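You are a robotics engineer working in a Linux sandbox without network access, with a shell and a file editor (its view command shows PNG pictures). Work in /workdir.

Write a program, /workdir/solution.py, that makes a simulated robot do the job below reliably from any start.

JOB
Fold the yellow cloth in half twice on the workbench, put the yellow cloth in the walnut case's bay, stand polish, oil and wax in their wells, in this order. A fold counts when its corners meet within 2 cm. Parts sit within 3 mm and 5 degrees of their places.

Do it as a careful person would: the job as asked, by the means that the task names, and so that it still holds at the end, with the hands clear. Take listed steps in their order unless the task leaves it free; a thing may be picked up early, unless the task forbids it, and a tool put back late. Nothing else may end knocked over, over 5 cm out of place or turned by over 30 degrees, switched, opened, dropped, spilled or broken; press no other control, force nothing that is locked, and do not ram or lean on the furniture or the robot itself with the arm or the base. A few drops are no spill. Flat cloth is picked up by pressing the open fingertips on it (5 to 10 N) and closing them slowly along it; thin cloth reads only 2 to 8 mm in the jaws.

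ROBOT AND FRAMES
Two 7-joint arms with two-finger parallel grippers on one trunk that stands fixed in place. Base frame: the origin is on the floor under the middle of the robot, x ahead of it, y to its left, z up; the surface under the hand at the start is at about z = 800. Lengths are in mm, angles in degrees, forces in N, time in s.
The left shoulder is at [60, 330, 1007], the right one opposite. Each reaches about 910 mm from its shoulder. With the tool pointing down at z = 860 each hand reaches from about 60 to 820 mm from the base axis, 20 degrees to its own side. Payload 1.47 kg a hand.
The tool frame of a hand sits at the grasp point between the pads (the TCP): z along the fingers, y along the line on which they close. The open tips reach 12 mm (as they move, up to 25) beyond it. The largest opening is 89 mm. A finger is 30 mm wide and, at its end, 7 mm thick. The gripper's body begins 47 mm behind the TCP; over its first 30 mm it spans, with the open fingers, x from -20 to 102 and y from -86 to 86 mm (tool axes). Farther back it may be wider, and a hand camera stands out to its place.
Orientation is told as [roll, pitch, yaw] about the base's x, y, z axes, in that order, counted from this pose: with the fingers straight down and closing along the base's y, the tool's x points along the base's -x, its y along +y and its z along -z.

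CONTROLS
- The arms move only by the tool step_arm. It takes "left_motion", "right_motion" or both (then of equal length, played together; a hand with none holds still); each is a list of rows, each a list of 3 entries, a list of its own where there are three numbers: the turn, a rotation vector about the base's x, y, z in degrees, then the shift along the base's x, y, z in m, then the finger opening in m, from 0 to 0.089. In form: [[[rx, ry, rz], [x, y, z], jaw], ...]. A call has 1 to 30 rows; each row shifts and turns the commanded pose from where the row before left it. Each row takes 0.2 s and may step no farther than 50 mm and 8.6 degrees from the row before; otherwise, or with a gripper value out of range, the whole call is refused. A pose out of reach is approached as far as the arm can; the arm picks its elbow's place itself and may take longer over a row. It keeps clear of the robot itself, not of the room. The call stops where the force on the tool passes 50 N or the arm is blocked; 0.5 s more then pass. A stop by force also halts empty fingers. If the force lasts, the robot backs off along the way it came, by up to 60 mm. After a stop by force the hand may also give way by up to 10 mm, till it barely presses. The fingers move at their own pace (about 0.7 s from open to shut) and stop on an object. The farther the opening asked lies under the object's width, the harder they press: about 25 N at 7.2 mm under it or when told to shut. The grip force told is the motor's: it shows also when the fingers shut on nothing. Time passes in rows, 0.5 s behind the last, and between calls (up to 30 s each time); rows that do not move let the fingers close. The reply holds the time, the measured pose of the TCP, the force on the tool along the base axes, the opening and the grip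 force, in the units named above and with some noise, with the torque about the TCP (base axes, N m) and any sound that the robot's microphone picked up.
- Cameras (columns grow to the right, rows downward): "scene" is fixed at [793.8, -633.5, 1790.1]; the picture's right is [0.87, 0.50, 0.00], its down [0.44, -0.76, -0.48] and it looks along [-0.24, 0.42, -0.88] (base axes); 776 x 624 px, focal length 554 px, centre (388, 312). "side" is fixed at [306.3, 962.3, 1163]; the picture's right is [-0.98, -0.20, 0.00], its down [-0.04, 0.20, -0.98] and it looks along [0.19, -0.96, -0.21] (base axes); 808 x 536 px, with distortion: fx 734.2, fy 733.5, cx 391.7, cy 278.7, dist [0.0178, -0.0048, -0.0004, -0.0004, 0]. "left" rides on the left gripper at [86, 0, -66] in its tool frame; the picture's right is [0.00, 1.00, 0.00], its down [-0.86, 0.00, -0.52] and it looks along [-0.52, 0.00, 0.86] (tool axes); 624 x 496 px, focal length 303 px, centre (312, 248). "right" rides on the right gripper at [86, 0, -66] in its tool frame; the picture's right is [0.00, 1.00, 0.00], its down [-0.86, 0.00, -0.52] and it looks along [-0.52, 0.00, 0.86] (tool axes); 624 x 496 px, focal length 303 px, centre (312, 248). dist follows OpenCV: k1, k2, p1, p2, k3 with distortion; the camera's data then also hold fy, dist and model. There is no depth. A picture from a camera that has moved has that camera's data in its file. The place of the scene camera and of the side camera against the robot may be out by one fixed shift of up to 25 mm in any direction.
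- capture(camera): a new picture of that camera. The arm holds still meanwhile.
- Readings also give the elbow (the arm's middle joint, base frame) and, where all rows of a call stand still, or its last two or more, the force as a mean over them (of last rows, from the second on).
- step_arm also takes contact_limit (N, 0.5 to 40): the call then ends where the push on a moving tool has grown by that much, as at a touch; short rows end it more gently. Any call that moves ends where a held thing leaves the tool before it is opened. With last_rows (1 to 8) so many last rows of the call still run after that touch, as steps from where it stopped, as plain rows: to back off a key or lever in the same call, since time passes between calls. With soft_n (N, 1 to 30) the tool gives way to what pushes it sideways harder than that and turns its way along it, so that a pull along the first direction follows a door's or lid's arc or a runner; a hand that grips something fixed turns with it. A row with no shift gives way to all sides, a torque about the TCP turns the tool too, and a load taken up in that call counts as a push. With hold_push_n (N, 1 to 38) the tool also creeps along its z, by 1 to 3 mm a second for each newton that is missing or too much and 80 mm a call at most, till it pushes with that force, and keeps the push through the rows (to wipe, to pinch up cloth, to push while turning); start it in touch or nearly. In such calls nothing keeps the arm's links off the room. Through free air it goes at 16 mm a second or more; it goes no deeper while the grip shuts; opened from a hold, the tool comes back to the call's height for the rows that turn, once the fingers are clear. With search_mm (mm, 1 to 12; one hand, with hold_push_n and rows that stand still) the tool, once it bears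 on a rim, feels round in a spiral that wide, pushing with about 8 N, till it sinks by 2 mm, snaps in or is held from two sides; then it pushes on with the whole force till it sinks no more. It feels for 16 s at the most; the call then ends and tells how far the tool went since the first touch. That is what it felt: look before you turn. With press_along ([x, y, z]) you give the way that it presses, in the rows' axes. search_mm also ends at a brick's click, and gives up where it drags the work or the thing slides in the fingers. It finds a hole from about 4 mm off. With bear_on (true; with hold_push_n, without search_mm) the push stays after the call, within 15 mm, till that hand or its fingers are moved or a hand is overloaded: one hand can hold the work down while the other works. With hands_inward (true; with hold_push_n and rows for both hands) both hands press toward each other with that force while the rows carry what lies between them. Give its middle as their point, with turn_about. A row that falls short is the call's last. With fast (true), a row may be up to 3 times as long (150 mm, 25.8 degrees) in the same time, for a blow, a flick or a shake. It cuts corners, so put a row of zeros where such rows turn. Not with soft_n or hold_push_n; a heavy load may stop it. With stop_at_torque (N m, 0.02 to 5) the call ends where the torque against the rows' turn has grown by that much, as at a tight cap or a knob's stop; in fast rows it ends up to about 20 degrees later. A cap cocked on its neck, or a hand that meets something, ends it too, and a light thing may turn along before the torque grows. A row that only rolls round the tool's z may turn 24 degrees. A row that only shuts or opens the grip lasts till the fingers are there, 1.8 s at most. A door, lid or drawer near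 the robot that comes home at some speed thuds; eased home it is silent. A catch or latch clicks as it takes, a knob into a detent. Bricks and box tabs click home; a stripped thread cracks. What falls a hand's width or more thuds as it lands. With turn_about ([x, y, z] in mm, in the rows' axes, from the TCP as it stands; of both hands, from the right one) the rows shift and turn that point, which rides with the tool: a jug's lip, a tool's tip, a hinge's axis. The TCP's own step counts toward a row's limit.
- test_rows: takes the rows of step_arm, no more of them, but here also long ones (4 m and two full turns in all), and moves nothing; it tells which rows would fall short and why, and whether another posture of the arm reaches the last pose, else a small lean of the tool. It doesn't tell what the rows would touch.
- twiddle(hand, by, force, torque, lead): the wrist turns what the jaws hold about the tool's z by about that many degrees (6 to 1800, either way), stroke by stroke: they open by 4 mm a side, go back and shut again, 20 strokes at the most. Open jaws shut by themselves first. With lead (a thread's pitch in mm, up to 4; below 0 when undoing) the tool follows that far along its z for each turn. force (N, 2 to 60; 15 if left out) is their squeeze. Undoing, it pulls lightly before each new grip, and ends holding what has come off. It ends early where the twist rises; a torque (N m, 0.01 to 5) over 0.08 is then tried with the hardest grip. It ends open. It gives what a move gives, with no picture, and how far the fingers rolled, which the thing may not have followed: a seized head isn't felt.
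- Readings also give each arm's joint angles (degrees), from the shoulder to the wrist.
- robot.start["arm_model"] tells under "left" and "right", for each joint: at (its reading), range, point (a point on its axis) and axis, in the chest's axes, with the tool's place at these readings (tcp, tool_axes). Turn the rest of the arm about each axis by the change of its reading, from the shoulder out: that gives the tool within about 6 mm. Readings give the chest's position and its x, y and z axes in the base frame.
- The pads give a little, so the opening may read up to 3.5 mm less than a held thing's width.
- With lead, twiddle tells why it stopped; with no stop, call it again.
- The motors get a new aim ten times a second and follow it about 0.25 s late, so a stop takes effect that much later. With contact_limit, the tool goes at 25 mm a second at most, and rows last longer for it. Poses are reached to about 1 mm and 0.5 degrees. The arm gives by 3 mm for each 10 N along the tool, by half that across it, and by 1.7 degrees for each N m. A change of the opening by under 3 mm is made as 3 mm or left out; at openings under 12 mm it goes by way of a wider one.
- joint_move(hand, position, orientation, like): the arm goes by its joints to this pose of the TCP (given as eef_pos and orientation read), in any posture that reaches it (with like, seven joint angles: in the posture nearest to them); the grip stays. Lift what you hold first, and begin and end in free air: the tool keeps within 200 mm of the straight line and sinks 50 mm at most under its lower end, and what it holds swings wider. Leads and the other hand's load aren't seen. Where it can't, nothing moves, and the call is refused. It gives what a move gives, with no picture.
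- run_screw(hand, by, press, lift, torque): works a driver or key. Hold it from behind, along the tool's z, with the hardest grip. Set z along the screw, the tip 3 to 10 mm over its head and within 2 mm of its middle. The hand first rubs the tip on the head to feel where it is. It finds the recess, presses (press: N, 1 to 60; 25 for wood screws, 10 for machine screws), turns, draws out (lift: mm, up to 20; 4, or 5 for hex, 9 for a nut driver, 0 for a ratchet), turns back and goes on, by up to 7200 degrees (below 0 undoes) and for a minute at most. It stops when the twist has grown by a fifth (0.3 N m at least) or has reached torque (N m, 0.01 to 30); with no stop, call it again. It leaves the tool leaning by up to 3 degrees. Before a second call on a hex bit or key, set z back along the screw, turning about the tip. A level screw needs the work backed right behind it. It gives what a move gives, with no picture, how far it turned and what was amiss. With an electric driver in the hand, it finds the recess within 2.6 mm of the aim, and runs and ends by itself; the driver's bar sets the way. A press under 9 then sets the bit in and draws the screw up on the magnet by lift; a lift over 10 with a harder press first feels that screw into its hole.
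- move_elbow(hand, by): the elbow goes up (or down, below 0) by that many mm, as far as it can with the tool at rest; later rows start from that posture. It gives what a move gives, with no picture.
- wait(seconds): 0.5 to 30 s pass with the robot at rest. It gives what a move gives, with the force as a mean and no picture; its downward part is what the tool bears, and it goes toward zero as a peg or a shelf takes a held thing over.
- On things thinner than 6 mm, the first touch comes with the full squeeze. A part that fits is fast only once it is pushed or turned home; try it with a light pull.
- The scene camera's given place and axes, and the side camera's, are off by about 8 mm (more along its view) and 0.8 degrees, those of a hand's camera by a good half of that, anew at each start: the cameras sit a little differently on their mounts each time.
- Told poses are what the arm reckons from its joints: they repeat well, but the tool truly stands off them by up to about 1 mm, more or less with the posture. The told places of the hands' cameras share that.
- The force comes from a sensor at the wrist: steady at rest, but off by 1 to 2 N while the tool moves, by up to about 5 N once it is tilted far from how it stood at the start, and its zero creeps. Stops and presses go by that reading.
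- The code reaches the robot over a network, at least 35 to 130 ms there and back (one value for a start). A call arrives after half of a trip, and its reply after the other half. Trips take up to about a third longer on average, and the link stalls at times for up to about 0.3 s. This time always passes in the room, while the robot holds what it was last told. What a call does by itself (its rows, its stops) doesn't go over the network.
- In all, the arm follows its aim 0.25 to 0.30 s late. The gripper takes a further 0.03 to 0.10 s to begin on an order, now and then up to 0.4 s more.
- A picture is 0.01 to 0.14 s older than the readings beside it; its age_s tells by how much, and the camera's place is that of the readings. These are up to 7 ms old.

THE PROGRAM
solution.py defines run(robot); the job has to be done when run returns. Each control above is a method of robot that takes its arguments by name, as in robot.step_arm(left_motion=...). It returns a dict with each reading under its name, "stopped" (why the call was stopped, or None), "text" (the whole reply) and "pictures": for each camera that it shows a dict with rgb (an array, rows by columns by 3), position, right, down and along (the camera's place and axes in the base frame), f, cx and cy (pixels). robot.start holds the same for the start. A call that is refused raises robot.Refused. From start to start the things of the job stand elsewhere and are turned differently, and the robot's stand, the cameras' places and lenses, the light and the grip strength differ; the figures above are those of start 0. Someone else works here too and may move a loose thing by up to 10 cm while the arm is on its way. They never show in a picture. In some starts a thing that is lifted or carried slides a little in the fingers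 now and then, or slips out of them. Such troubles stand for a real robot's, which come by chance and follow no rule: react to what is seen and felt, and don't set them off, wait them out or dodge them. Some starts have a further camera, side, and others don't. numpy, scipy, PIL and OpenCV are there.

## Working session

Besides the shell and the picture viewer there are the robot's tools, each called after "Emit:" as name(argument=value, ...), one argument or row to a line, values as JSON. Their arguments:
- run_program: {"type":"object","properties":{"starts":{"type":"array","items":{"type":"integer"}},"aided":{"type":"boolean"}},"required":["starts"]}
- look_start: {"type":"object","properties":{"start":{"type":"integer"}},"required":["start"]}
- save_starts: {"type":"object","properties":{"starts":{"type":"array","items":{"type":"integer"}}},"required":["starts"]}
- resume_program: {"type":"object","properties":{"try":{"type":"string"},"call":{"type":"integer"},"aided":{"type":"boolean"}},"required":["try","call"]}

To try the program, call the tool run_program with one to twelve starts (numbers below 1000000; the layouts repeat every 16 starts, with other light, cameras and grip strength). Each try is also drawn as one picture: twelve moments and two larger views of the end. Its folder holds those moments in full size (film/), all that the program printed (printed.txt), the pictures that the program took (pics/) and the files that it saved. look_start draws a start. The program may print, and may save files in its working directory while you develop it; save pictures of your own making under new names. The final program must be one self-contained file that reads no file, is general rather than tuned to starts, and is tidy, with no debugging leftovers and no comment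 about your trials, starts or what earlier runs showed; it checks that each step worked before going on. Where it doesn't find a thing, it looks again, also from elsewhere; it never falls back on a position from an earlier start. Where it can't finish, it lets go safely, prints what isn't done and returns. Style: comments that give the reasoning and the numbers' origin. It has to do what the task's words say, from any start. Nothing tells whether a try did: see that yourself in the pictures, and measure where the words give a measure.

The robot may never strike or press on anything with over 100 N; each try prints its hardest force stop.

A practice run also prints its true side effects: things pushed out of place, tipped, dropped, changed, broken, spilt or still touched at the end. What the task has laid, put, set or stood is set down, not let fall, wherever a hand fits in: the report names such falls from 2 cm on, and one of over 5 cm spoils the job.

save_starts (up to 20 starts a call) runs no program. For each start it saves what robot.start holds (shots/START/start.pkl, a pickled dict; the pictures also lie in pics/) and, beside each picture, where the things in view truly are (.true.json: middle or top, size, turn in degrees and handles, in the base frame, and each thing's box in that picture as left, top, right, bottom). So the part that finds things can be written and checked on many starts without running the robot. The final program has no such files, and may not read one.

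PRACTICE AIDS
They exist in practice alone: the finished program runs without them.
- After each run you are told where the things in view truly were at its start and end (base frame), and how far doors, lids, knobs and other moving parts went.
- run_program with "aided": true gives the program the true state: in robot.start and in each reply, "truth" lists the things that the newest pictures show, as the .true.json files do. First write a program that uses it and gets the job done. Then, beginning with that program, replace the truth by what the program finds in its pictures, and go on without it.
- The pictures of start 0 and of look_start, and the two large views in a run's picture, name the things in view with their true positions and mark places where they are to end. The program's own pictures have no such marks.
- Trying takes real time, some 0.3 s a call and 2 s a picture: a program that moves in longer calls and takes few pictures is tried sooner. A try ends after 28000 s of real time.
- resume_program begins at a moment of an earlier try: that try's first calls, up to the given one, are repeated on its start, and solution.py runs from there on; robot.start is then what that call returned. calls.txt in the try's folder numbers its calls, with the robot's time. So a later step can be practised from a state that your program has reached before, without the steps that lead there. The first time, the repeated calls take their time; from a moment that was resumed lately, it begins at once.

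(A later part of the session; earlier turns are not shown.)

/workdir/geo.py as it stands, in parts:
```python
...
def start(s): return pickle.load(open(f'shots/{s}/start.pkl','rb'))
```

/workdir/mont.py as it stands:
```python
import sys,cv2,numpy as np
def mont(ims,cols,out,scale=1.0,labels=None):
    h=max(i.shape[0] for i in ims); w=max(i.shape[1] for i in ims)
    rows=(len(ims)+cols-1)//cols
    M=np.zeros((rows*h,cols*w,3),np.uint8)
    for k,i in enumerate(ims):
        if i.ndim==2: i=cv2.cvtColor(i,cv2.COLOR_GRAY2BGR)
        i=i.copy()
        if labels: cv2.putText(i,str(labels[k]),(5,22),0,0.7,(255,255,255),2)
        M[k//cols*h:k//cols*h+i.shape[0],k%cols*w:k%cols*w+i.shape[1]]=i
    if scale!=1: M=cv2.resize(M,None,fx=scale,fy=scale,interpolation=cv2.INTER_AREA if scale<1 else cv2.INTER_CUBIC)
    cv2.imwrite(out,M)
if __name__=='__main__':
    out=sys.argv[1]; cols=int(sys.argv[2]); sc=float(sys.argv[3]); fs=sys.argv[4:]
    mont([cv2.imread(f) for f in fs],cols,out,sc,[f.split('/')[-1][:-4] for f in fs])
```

View /workdir/v/a.png

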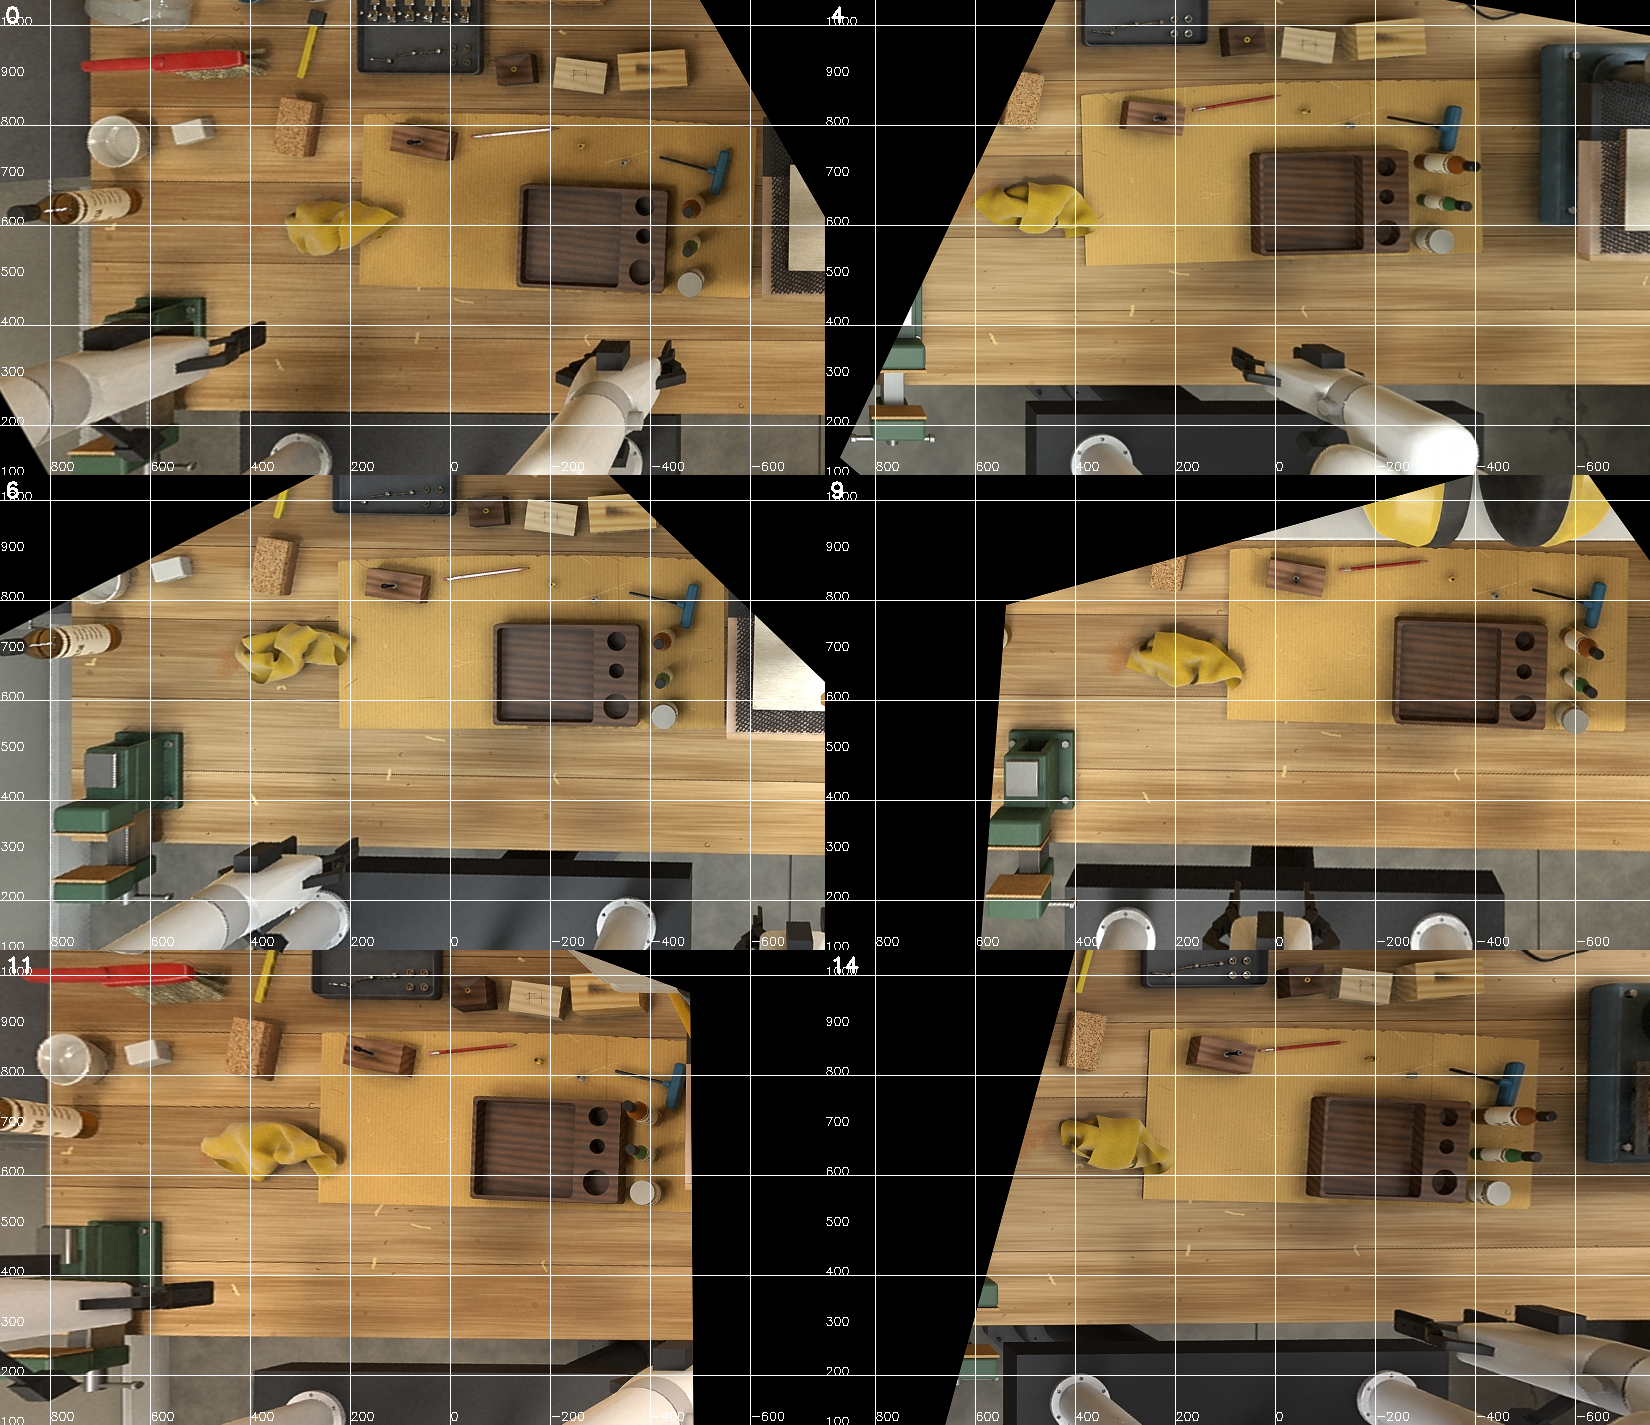

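```bash
cd /workdir; cat > lib.py <<'E'
import numpy as np, cv2, time
from scipy.spatial.transform import Rotation as Rot
R0=np.diag([-1.,1.,-1.])
def rot(roll=0,pitch=0,yaw=0): return Rot.from_euler('xyz',[roll,pitch,yaw],degrees=True).as_matrix()@R0
def rv(v): return Rot.from_rotvec(v,degrees=True).as_matrix()
def A(*a): return np.array(a,float)
class Rig:
    def __init__(s,robot):
        s.r=robot; s.last=robot.start
        s.jaw={h:(89 if s.last[h+'_grasp_force']<3 and s.last[h+'_gripper_width']>85 else (0 if s.last[h+'_grasp_force']>=3 or s.last[h+'_gripper_width']<8 else s.last[h+'_gripper_width'])) for h in('left','right')}
    def pos(s,h): return np.array(s.last[h+'_eef_pos'],float)
    def R(s,h): return rot(*s.last[h+'_orientation'])
    def rows(s,h,way,speed,turn):
        p,R,j=s.pos(h),s.R(h),s.jaw[h]; out=[]
        for w in way:
            p1=p if w[0] is None else np.array(w[0],float); R1=R if len(w)<2 or w[1] is None else w[1]; j1=j if len(w)<3 or w[2] is None else w[2]
            d=Rot.from_matrix(R1@R.T).as_rotvec(degrees=True)
            n=w[3] if len(w)>3 else int(max(1,np.ceil(np.linalg.norm(p1-p)/speed),np.ceil(np.linalg.norm(d)/turn)))
            for i in range(n): out.append([list(d/n),list((p1-p)/n/1000),(j+(j1-j)*(i+1)/n)/1000])
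            p,R,j=p1,R1,j1
        s.jaw[h]=j
        return out
    def go(s,speed=40,turn=8,left=None,right=None,**kw):
        m={h:s.rows(h,w,speed,turn) for h,w in(('left',left),('right',right)) if w}
        n=max(map(len,m.values()))
        for h in m: m[h]+=[[[0,0,0],[0,0,0],m[h][-1][2]]]*(n-len(m[h]))
        for i in range(0,n,30):
            t=time.time()
            s.last=s.r.step_arm(**{h+'_motion':m[h][i:i+30] for h in m},**kw)
            s.say(time.time()-t)
            if s.last['stopped']: break
        return s.last
    def say(s,dt=0):
        l=s.last
        print('t=%.1f (%.1fs)'%(l['time'],dt),*['%s %s %s F%s w%.1f g%.0f |'%(h[0],l[h+'_eef_pos'],l[h+'_orientation'],l[h+'_force'],l[h+'_gripper_width'],l[h+'_grasp_force']) for h in('left','right')],l['stopped'],list(l.get('pictures',{})))
    def cap(s,c):
        t=time.time(); r=s.r.capture(camera=c); s.rep=r
        for x in r.get('truth',[]) if isinstance(r.get('truth'),list) else []:
            if x['name']=='yellow cloth': print('   cap',c,'%.1fs'%(time.time()-t),x['own_corners'],x['lies_open'],x['top_z'])
        return r['pictures'][c]
E
cat > e1.py <<'E'
def run(robot):
    g=Rig(robot)
    print(robot.start.get('truth'))
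    c=[t for t in robot.start['truth'] if t['name']=='yellow cloth'][0]['centre']
    g.go(left=[(A(c[0]-20,c[1],960),rot(0,20,0))],right=[(A(400,-200,1100),rot())])
    print(g.last['text'])
    g.cap('left')
    print(g.rep.keys())
    g.go(left=[(A(c[0],c[1],900),rot(0,0,0),70)])
    g.go(left=[(A(c[0],c[1],825),None)],contact_limit=6)
    print(g.last['text'])
    g.go(left=[(None,None,0,5)])
    g.go(left=[(A(c[0],c[1],1000),),(A(480,100,1250),)])
    for k in ('scene','side'): g.cap(k)
    g.go(right=[(A(430,-100,1000),rot(0,-60,0))])
    print(robot.test_rows(right_motion=[[[0,0,90],[0,0,0],0.089]])['text'])
    g.go(right=[(None,rot(0,-60,90))])
    for k in ('scene','side','right'): g.cap(k)
    print(g.last['text'])
E
cat lib.py e1.py > solution.py
```

```text
(no output)
```

Emit:
run_program(
  starts=[0],
  aided=true,
)

```text
start 0: the program ran to its end; ended at 22 s after 14 calls; force stops 0; side effects: ck cloth is still touched; picture: runs/002_start0/film.png
truly, at the start (base frame, mm): yellow cloth middle [577.0, 200.0, 822.0], its own corners [[623.0, 234.0, 801.0], [542.0, 296.0, 801.0], [626.0, 258.0, 815.0], [552.0, 113.0, 805.0]], 21% lying open; workbench top [460.0, -80.0, 802.0], turned -90.0 degrees; walnut case's bay top [559.0, -274.0, 812.0], turned -92.0 degrees; walnut case middle [558.0, -314.0, 818.0], turned -92.0 degrees; guitar polish bottle middle [623.0, -512.0, 854.0], turned -89.0 degrees; fretboard oil bottle middle [548.0, -509.0, 846.0], turned -86.0 degrees; fret wax tin middle [473.0, -506.0, 822.0], turned -92.0 degrees; long hex key middle [699.0, -505.0, 814.0], turned -14.0 degrees; steel threaded insert middle [704.0, -370.0, 810.0], turned -72.0 degrees; black neck bolt middle [743.0, 19.0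, 840.0], turned -100.0 degrees; cardboard sheet middle [622.0, -236.0, 802.0], turned -92.0 degrees; mahogany trial block middle [743.0, 19.0, 818.0], turned -100.0 degrees; brass threaded insert middle [737.0, -286.0, 810.0], turned -72.0 degrees; plywood board middle [628.0, -851.0, 977.0], turned -90.0 degrees; drill chuck middle [650.0, -850.0, 1132.0], turned to -0.2 degrees (shut 0.0, open 360.0); grip mat middle [635.0, -865.0, 972.0], its own corners [[502.0, -660.0, 972.0], [502.0, -1061.0, 972.0], [710.0, -1073.0, 972.0], [800.0, -660.0, 972.0]], 100% lying open
truly, at the end (base frame, mm): yellow cloth middle [482.0, 103.0, 1202.0], its own corners [[529.0, 88.0, 1157.0], [458.0, 144.0, 1127.0], [533.0, 130.0, 1207.0], [491.0, 110.0, 1147.0]], 12% lying open; workbench top [460.0, -80.0, 802.0], turned -90.0 degrees; walnut case's bay top [559.0, -274.0, 812.0], turned -92.0 degrees; walnut case middle [558.0, -314.0, 818.0], turned -92.0 degrees; guitar polish bottle middle [623.0, -512.0, 854.0], turned -89.0 degrees; fretboard oil bottle middle [548.0, -509.0, 846.0], turned -86.0 degrees; fret wax tin middle [473.0, -506.0, 822.0], turned -92.0 degrees; cardboard sheet middle [622.0, -236.0, 802.0], turned -92.0 degrees; black neck bolt middle [743.0, 19.0, 840.0], turned -100.0 degrees; mahogany trial block middle [743.0, 19.0, 818.0], turned -100.0 degrees; pencil middle [762.0, -152.0, 808.0], turned -84.0 degrees; brass threaded insert middle [737.0, -286.0, 810.0], turned -72.0 degrees; steel threaded insert middle [704.0, -370.0, 810.0], turned -72.0 degrees
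truly, parts that move: drill chuck turns from 0 (shut) to 360 (open) degrees: -0.2 at the start, -0.2 to -0.2 on the way, -0.2 at the end
.1, 0.0, -0.1]
right_force: [-0.3, -0.4, -0.2]
right_wrist_torque: [0.05, -0.05, 0.0]
right_gripper_width: 88.7
right_grasp_force: 0.1
right_joint angles: [-57.6, -45.5, 49.8, 114.0, 33.3, 97.7, 167.2]
right_elbow: [-5.2, -151.9, 1237.1]
left joints allow a turn about the tool's z of: [50.0, -360.0]
chest position: [0.0, 0.0, 1007.0]
chest axes: [[1.0, 0.0, 0.0], [0.0, 1.0, 0.0], [0.0, 0.0, 1.0]]
t=11.8 (27.9s) l [578.8, 198.8, 829.4] [0.3, -0.3, 0.2] F[-0.8, -0.4, 6.9] w5.6 g18 | r [400.2, -201.6, 1100.2] [-0.1, 0.0, -0.1] F[-0.2, -0.4, -0.3] w88.7 g0 | None []
t=15.1 (27.5s) l [478.0, 100.2, 1245.1] [0.3, 0.0, 0.2] F[-0.1, -0.3, -0.8] w5.3 g17 | r [400.4, -201.5, 1100.1] [-0.1, 0.0, -0.1] F[-0.1, -0.2, -0.3] w88.7 g0 | None []
   cap scene 2.7s [[529.0, 89.0, 1157.0], [459.0, 138.0, 1126.0], [533.0, 129.0, 1206.0], [491.0, 110.0, 1147.0]] 0.12 1260.0
   cap side 2.8s [[529.0, 89.0, 1157.0], [456.0, 147.0, 1129.0], [532.0, 130.0, 1207.0], [491.0, 110.0, 1147.0]] 0.12 1260.0
t=18.8 (18.6s) l [478.4, 100.2, 1244.7] [0.3, 0.0, 0.2] F[-0.5, -0.2, -0.3] w5.3 g16 | r [428.3, -105.3, 1006.6] [0.1, -55.9, 0.1] F[-0.4, 0.3, 0.3] w88.7 g0 | None []
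every row is in reach
t=21.9 (15.7s) l [478.4, 100.1, 1244.9] [0.3, 0.0, 0.2] F[0.0, -0.4, 0.0] w5.3 g16 | r [427.8, -104.7, 1006.1] [-0.5, -60.4, 90.5] F[0.1, -0.7, -0.4] w88.7 g0 | None []
   cap scene 2.6s [[529.0, 89.0, 1157.0], [457.0, 145.0, 1127.0], [533.0, 130.0, 1207.0], [491.0, 110.0, 1147.0]] 0.12 1260.0
   cap side 2.2s [[530.0, 89.0, 1157.0], [458.0, 143.0, 1127.0], [533.0, 130.0, 1207.0], [492.0, 111.0, 1147.0]] 0.12 1260.0
   cap right 1.7s [[529.0, 89.0, 1157.0], [458.0, 144.0, 1127.0], [533.0, 130.0, 1207.0], [491.0, 110.0, 1147.0]] 0.12 1260.0
time: 21.9
left_eef_pos: [478.4, 100.1, 1244.9]
left_orientation: [0.3, 0.0, 0.2]
left_force: [0.0, -0.4, 0.0]
left_wrist_torque: [0.06, -0.01, 0.01]
left_gripper_width: 5.3
left_grasp_force: 16.2
left_joint angles: [10.7, 15.4, 26.5, 50.8, -7.8, 115.3, -146.7]
left_elbow: [177.0, 284.1, 1276.9]
right_eef_pos: [427.8, -104.7, 1006.1]
right_orientation: [-0.5, -60.4, 90.5]
right_force: [0.1, -0.7, -0.4]
right_wrist_torque: [0.1, -0.01, 0.0]
right_gripper_width: 88.7
right_grasp_force: 0.1
right_joint angles: [-39.0, -18.0, 40.4, 139.4, 75.1, 79.6, 55.6]
right_elbow: [40.9, -270.9, 1298.0]
right joints allow a turn about the tool's z of: [120.0, -230.0]
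chest position: [0.1, -0.1, 1007.0]
chest axes: [[1.0, 0.0, -0.0001], [0.0, 1.0, 0.0001], [0.0001, -0.0001, 1.0]]
```

```bash
cd /workdir; ls runs/002_start0 runs/002_start0/*/; cat runs/002_start0/calls.txt | cut -c1-200; head -c 9000 runs/002_start0/printed.txt | tail -c 5500;  python3 mont.py v/a.png 3 0.8 runs/002_start0/pics/0*[a-z].png
```

```text
runs/002_start0:
calls.txt
film
film.png
pics
printed.txt
solution.py

runs/002_start0/film/:
00_0s.png
01_8s.png
02_8s.png
03_15s.png
04_15s.png
05_15s.png
06_15s.png
07_22s.png
08_22s.png
09_22s.png
10_22s.png
11_22s.png

runs/002_start0/pics/:
000_left.json
000_left.png
000_right.json
000_right.png
000_scene.json
000_scene.png
000_side.json
000_side.png
002_left.json
002_left.png
009_scene.json
009_scene.png
010_side.json
010_side.png
015_scene.json
015_scene.png
016_side.json
016_side.png
017_right.json
017_right.png
1 2.8 s step_arm
2 3.0 s capture
3 4.3 s step_arm
4 8.0 s step_arm
5 11.8 s step_arm
6 15.1 s step_arm
7 15.2 s capture
8 15.3 s capture
9 18.8 s step_arm
10 18.9 s test_rows
11 21.9 s step_arm
12 22.1 s capture
13 22.2 s capture
14 22.3 s capture
': -100.0, 'tilt': 0, 'foot_top_z': [819.0, 860.0]}, {'name': 'cardboard sheet', 'centre': [622.0, -236.0, 802.0], 'size': [780.0, 350.0, 4.0], 'yaw': -92.0, 'tilt': 0, 'foot_top_z': [800.0, 804.0]}, {'name': 'mahogany trial block', 'centre': [743.0, 19.0, 818.0], 'size': [110.0, 56.0, 27.0], 'yaw': -100.0, 'tilt': 0, 'foot_top_z': [804.0, 831.0]}, {'name': 'brass threaded insert', 'centre': [737.0, -286.0, 810.0], 'size': [12.0, 12.0, 13.0], 'yaw': -72.0, 'tilt': 0, 'foot_top_z': [804.0, 817.0]}, {'name': 'plywood board', 'centre': [628.0, -851.0, 977.0], 'size': [323.0, 172.0, 9.0], 'yaw': -90.0, 'tilt': 0, 'foot_top_z': [973.0, 982.0]}, {'name': 'drill chuck',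 'centre': [650.0, -850.0, 1132.0], 'moves': 'turns', 'axis': [0.0, 0.0, -1.0], 'pivot': [650.0, -850.0, 1139.0], 'now': -0.2, 'shut_open': [0.0, 360.0]}, {'name': 'grip mat', 'centre': [635.0, -865.0, 972.0], 'corners': [[710.0, -1073.0, 972.0], [800.0, -660.0, 972.0], [502.0, -660.0, 972.0], [502.0, -1061.0, 972.0]], 'top_z': 972.0, 'own_corners': [[502.0, -660.0, 972.0], [502.0, -1061.0, 972.0], [710.0, -1073.0, 972.0], [800.0, -660.0, 972.0]], 'lies_open': 1.0}]
t=2.8 (2.9s) l [556.2, 200.0, 959.8] [-0.1, 20.0, 0.0] F[0.0, -0.1, 0.3] w88.7 g0 | r [400.2, -200.5, 1100.1] [0.0, 0.0, -0.1] F[-0.3, 0.1, -0.2] w88.7 g0 | None []
time: 2.8
left_eef_pos: [556.2, 200.0, 959.8]
left_orientation: [-0.1, 20.0, 0.0]
left_force: [0.0, -0.1, 0.3]
left_wrist_torque: [0.01, -0.03, -0.01]
left_gripper_width: 88.7
left_grasp_force: 0.0
left_joint angles: [-0.9, 26.4, 17.6, 82.4, -2.1, 91.5, -163.4]
left_elbow: [235.2, 317.0, 1247.2]
right_eef_pos: [400.2, -200.5, 1100.1]
right_orientation: [0.0, 0.0, -0.1]
right_force: [-0.3, 0.1, -0.2]
right_wrist_torque: [-0.02, -0.05, 0.0]
right_gripper_width: 88.7
right_grasp_force: 0.1
right_joint angles: [-57.5, -45.6, 49.8, 114.0, 33.4, 97.8, 167.3]
right_elbow: [-5.8, -151.9, 1235.9]
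left joints allow a turn about the tool's z of: [10.0, -360.0]
right joints allow a turn about the tool's z of: [40.0, -360.0]
chest position: [0.0, 0.0, 1007.0]
chest axes: [[1.0, 0.0, 0.0], [0.0, 1.0, 0.0], [0.0, 0.0, 1.0]]
   cap left 1.1s [[623.0, 234.0, 801.0], [542.0, 296.0, 801.0], [626.0, 258.0, 815.0], [552.0, 113.0, 805.0]] 0.21 852.0
dict_keys(['stopped', 'text', 'taken', 'truth', 'pictures'])
t=4.3 (2.0s) l [577.3, 200.6, 900.8] [0.2, 0.3, -0.1] F[0.1, -0.6, 0.7] w70.0 g0 | r [400.2, -200.6, 1100.1] [0.0, 0.0, -0.1] F[-0.2, -0.2, -0.2] w88.7 g0 | None []
t=8.0 (13.1s) l [576.3, 199.3, 825.4] [0.3, 0.1, -0.1] F[0.0, -0.4, 1.9] w70.0 g0 | r [400.3, -201.6, 1100.2] [-0.1, 0.0, -0.1] F[-0.3, -0.4, -0.2] w88.7 g0 | None []
time: 8.0
left_eef_pos: [576.3, 199.3, 825.4]
left_orientation: [0.3, 0.1, -0.1]
left_force: [0.0, -0.4, 1.9]
left_wrist_torque: [0.03, -0.07, -0.02]
left_gripper_width: 70.0
left_grasp_force: 0.4
left_joint angles: [-0.9, 23.1, 16.3, 112.3, -9.2, 46.0, -159.5]
left_elbow: [222.0, 318.1, 1257.0]
right_eef_pos: [400.3, -201.6, 1100.2]
right_orientation: [-0.1, 0.0, -0.1]
right_force: [-0.3, -0.4, -0.2]
right_wrist_torque: [0.05, -0.05, 0.0]
right_gripper_width: 88.7
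right_grasp_force: 0.1
right_joint angles: [-57.6, -45.5, 49.8, 114.0, 33.3, 97.7, 167.2]
right_elbow: [-5.2, -151.9, 1237.1]
left joints allow a turn about the tool's z of: [50.0, -360.0]
chest position: [0.0, 0.0, 1007.0]
chest axes: [[1.0, 0.0, 0.0], [0.0, 1.0, 0.0], [0.0, 0.0, 1.0]]
t=11.8 (27.9s) l [578.8, 198.8, 829.4] [0.3, -0.3, 0.2] F[-0.8, -0.4, 6.9] w5.6 g18 | r [400.2, -201.6, 1100.2] [-0.1, 0.0, -0.1] F[-0.2, -0.4, -0.3] w88.7 g0 | None []
t=15.1 (27.5s) l [478.0, 100.2, 1245.1] [0.3, 0.0, 0.2] F[-0.1, -0.3, -0.8] w5.3 g17 | r [400.4, -201.5, 1100.1] [-0.1, 0.0, -0.1] F[-0.1, -0.2, -0.3] w88.7 g0 | None []
   cap scene 2.7s [[529.0, 89.0, 1157.0], [459.0, 138.0, 1126.0], [533.0, 129.0, 1206.0], [491.0, 110.0, 1147.0]] 0.12 1260.0
   cap side 2.8s [[529.0, 89.0, 1157.0], [456.0, 147.0, 1129.0], [532.0, 130.0, 1207.0], [491.0, 110.0, 1147.0]] 0.12 1260.0
t=18.8 (18.6s) l [478.4, 100.2, 1244.7] [0.3, 0.0, 0.2] F[-0.5, -0.2, -0.3] w5.3 g16 | r [428.3, -105.3, 1006.6] [0.1, -55.9, 0.1] F[-0.4, 0.3, 0.3] w88.7 g0 | None []
every row is in reach
t=21.9 (15.7s) l [478.4, 100.1, 1244.9] [0.3, 0.0, 0.2] F[0.0, -0.4, 0.0] w5.3 g16 | r [427.8, -104.7, 1006.1] [-0.5, -60.4, 90.5] F[0.1, -0.7, -0.4] w88.7 g0 | None []
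   cap scene 2.6s [[529.0, 89.0, 1157.0], [457.0, 145.0, 1127.0], [533.0, 130.0, 1207.0], [491.0, 110.0, 1147.0]] 0.12 1260.0
   cap side 2.2s [[530.0, 89.0, 1157.0], [458.0, 143.0, 1127.0], [533.0, 130.0, 1207.0], [492.0, 111.0, 1147.0]] 0.12 1260.0
   cap right 1.7s [[529.0, 89.0, 1157.0], [458.0, 144.0, 1127.0], [533.0, 130.0, 1207.0], [491.0, 110.0, 1147.0]] 0.12 1260.0
time: 21.9
left_eef_pos: [478.4, 100.1, 1244.9]
left_orientation: [0.3, 0.0, 0.2]
left_force: [0.0, -0.4, 0.0]
left_wrist_torque: [0.06, -0.01, 0.01]
left_gripper_width: 5.3
left_grasp_force: 16.2
left_joint angles: [10.7, 15.4, 26.5, 50.8, -7.8, 115.3, -146.7]
left_elbow: [177.0, 284.1, 1276.9]
right_eef_pos: [427.8, -104.7, 1006.1]
right_orientation: [-0.5, -60.4, 90.5]
right_force: [0.1, -0.7, -0.4]
right_wrist_torque: [0.1, -0.01, 0.0]
right_gripper_width: 88.7
right_grasp_force: 0.1
right_joint angles: [-39.0, -18.0, 40.4, 139.4, 75.1, 79.6, 55.6]
right_elbow: [40.9, -270.9, 1298.0]
right joints allow a turn about the tool's z of: [120.0, -230.0]
chest position: [0.1, -0.1, 1007.0]
chest axes: [[1.0, 0.0, -0.0001], [0.0, 1.0, 0.0001], [0.0001, -0.0001, 1.0]]
```

View /workdir/v/a.png

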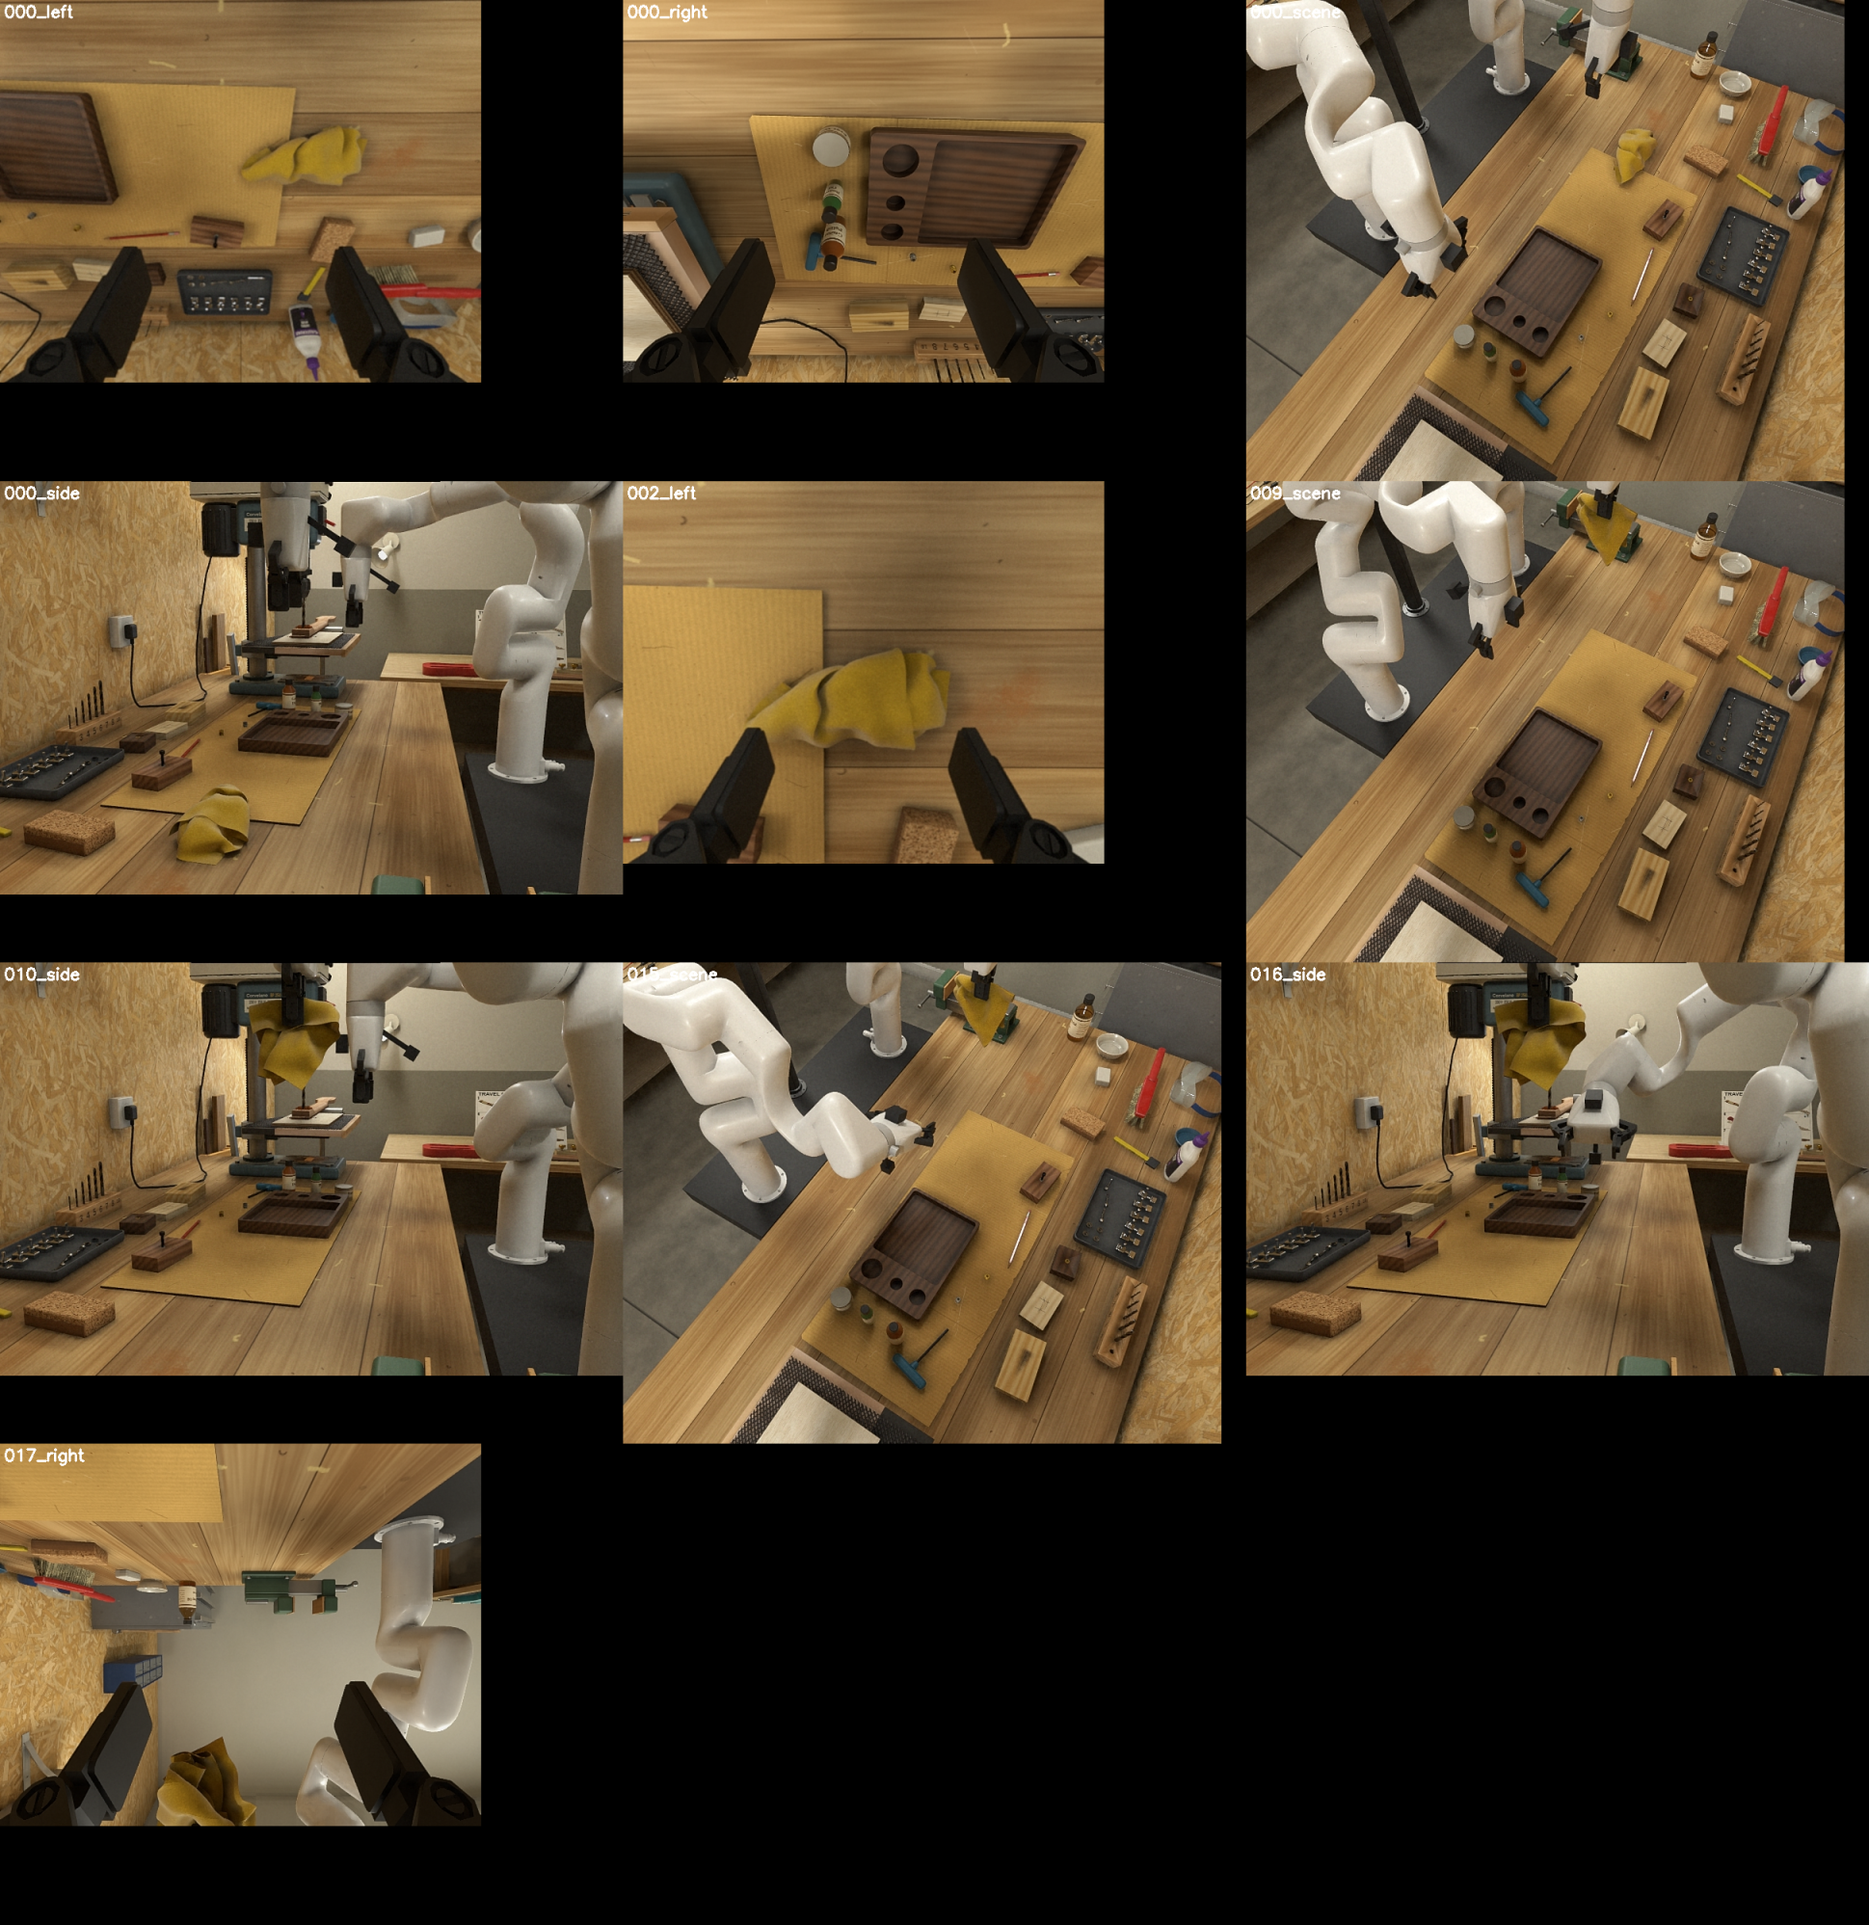

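```bash
cd /workdir; cat > lib.py <<'E'
import numpy as np, cv2, time
from scipy.spatial.transform import Rotation as Rot
R0=np.diag([-1.,1.,-1.])
def rot(roll=0,pitch=0,yaw=0): return Rot.from_euler('xyz',[roll,pitch,yaw],degrees=True).as_matrix()@R0
def rv(v): return Rot.from_rotvec(v,degrees=True).as_matrix()
def A(*a): return np.array(a,float)
def unit(v): return v/np.linalg.norm(v)
UP=A(0,0,1)
HANDS=('left','right')
class Rig:
    def __init__(s,robot):
        s.r=robot; s.last=robot.start
        s.jaw={h:(89 if s.last[h+'_gripper_width']>85 else (0 if s.last[h+'_grasp_force']>=3 or s.last[h+'_gripper_width']<8 else s.last[h+'_gripper_width'])) for h in HANDS}
        s.cmd={}; s.rebase(); s.T={}; s.note(robot.start)
    def note(s,r):
        for x in r.get('truth',[]): s.T[x['name']]=x
    def rebase(s,hands=HANDS):
        for h in hands: s.cmd[h]=(s.pos(h),s.R(h))
    def pos(s,h): return np.array(s.last[h+'_eef_pos'],float)
    def R(s,h): return rot(*s.last[h+'_orientation'])
    def rows(s,h,way,speed,turn):
        (p,R),j=s.cmd[h],s.jaw[h]; out=[]
        for w in way:
            p1=p if w[0] is None else np.array(w[0],float); R1=R if len(w)<2 or w[1] is None else w[1]; j1=j if len(w)<3 or w[2] is None else w[2]
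            d=Rot.from_matrix(R1@R.T).as_rotvec(degrees=True)
            roll=np.linalg.norm(np.cross(d,R[:,2]))<0.01*np.linalg.norm(d) and np.linalg.norm(p1-p)<0.01
            n=w[3] if len(w)>3 else int(max(1,np.ceil(np.linalg.norm(p1-p)/speed),np.ceil(np.linalg.norm(d)/(turn*2.5 if roll else turn))))
            for i in range(n): out.append([list(d/n),list((p1-p)/n/1000),max(0,(j+(j1-j)*(i+1)/n)/1000)])
            p,R,j=p1,R1,j1
        s.jaw[h]=j; s.cmd[h]=(p,R)
        return out
    def go(s,speed=45,turn=8.4,left=None,right=None,**kw):
        m={h:s.rows(h,w,speed,turn) for h,w in(('left',left),('right',right)) if w}
        n=max(map(len,m.values()))
        for h in m: m[h]+=[[[0,0,0],[0,0,0],m[h][-1][2]]]*(n-len(m[h]))
        for i in range(0,n,30):
            t=time.time()
            s.last=s.r.step_arm(**{h+'_motion':m[h][i:i+30] for h in m},**kw)
            s.say(time.time()-t,m)
            if s.last['stopped']: break
        if s.last['stopped'] or 'hold_push_n' in kw: s.rebase(m)
        return s.last
    def say(s,dt=0,hands=HANDS):
        l=s.last
        print('t=%.1f (%.1fs)'%(l['time'],dt),*['%s %s e%s %s F%s w%.1f g%.0f |'%(h[0],l[h+'_eef_pos'],np.round(s.pos(h)-s.cmd[h][0],1),l[h+'_orientation'],l[h+'_force'],l[h+'_gripper_width'],l[h+'_grasp_force']) for h in hands],l['stopped'] or '',*[x for x in l['text'].split('\n') if not x.startswith(('left','right','time','chest'))])
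    def cap(s,c):
        t=time.time(); r=s.r.capture(camera=c); s.rep=r; s.note(r)
        for x in r.get('truth',[]):
            if x['name']=='yellow cloth': print('   cap',c,np.array(x['own_corners']).astype(int).tolist(),x['lies_open'],x['top_z'])
        return r['pictures'][c]
    def corners(s): return np.array(s.T['yellow cloth']['own_corners'])
E
cat > e2.py <<'E'
def run(robot):
    g=Rig(robot)
    C=g.corners(); c=np.array(g.T['yellow cloth']['centre'])
    k=1; d=unit((c-C[k])*A(1,1,0)); p=C[k]+d*22
    yaw=np.degrees(np.arctan2(d[1],d[0]))+90
    g.go(left=[(A(p[0],p[1],900),rot(0,0,yaw),44)],right=[(A(430,-200,1100),rot(0,0,60))])
    g.cap('left')
    g.go(left=[(A(p[0],p[1],835),)])
    g.go(left=[(A(p[0],p[1],805),)],contact_limit=4)
    g.go(left=[(None,None,None,3),(None,None,0,8),(None,None,0,1)],hold_push_n=7)
    g.cap('left')
    g.go(left=[(A(p[0]-50,p[1]-50,1000),),(A(450,150,1280),rot(0,0,0))],right=[(A(450,-120,1020),rot(0,-60,90))])
    print(g.last['text'])
    for i in range(4):
        g.go(left=[(None,rot(0,0,45*i)),(None,None,None,3)])
        g.cap('right')
    g.cap('side'); g.cap('scene')
E
cat lib.py e2.py > solution.py
```

```text
(no output)
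```

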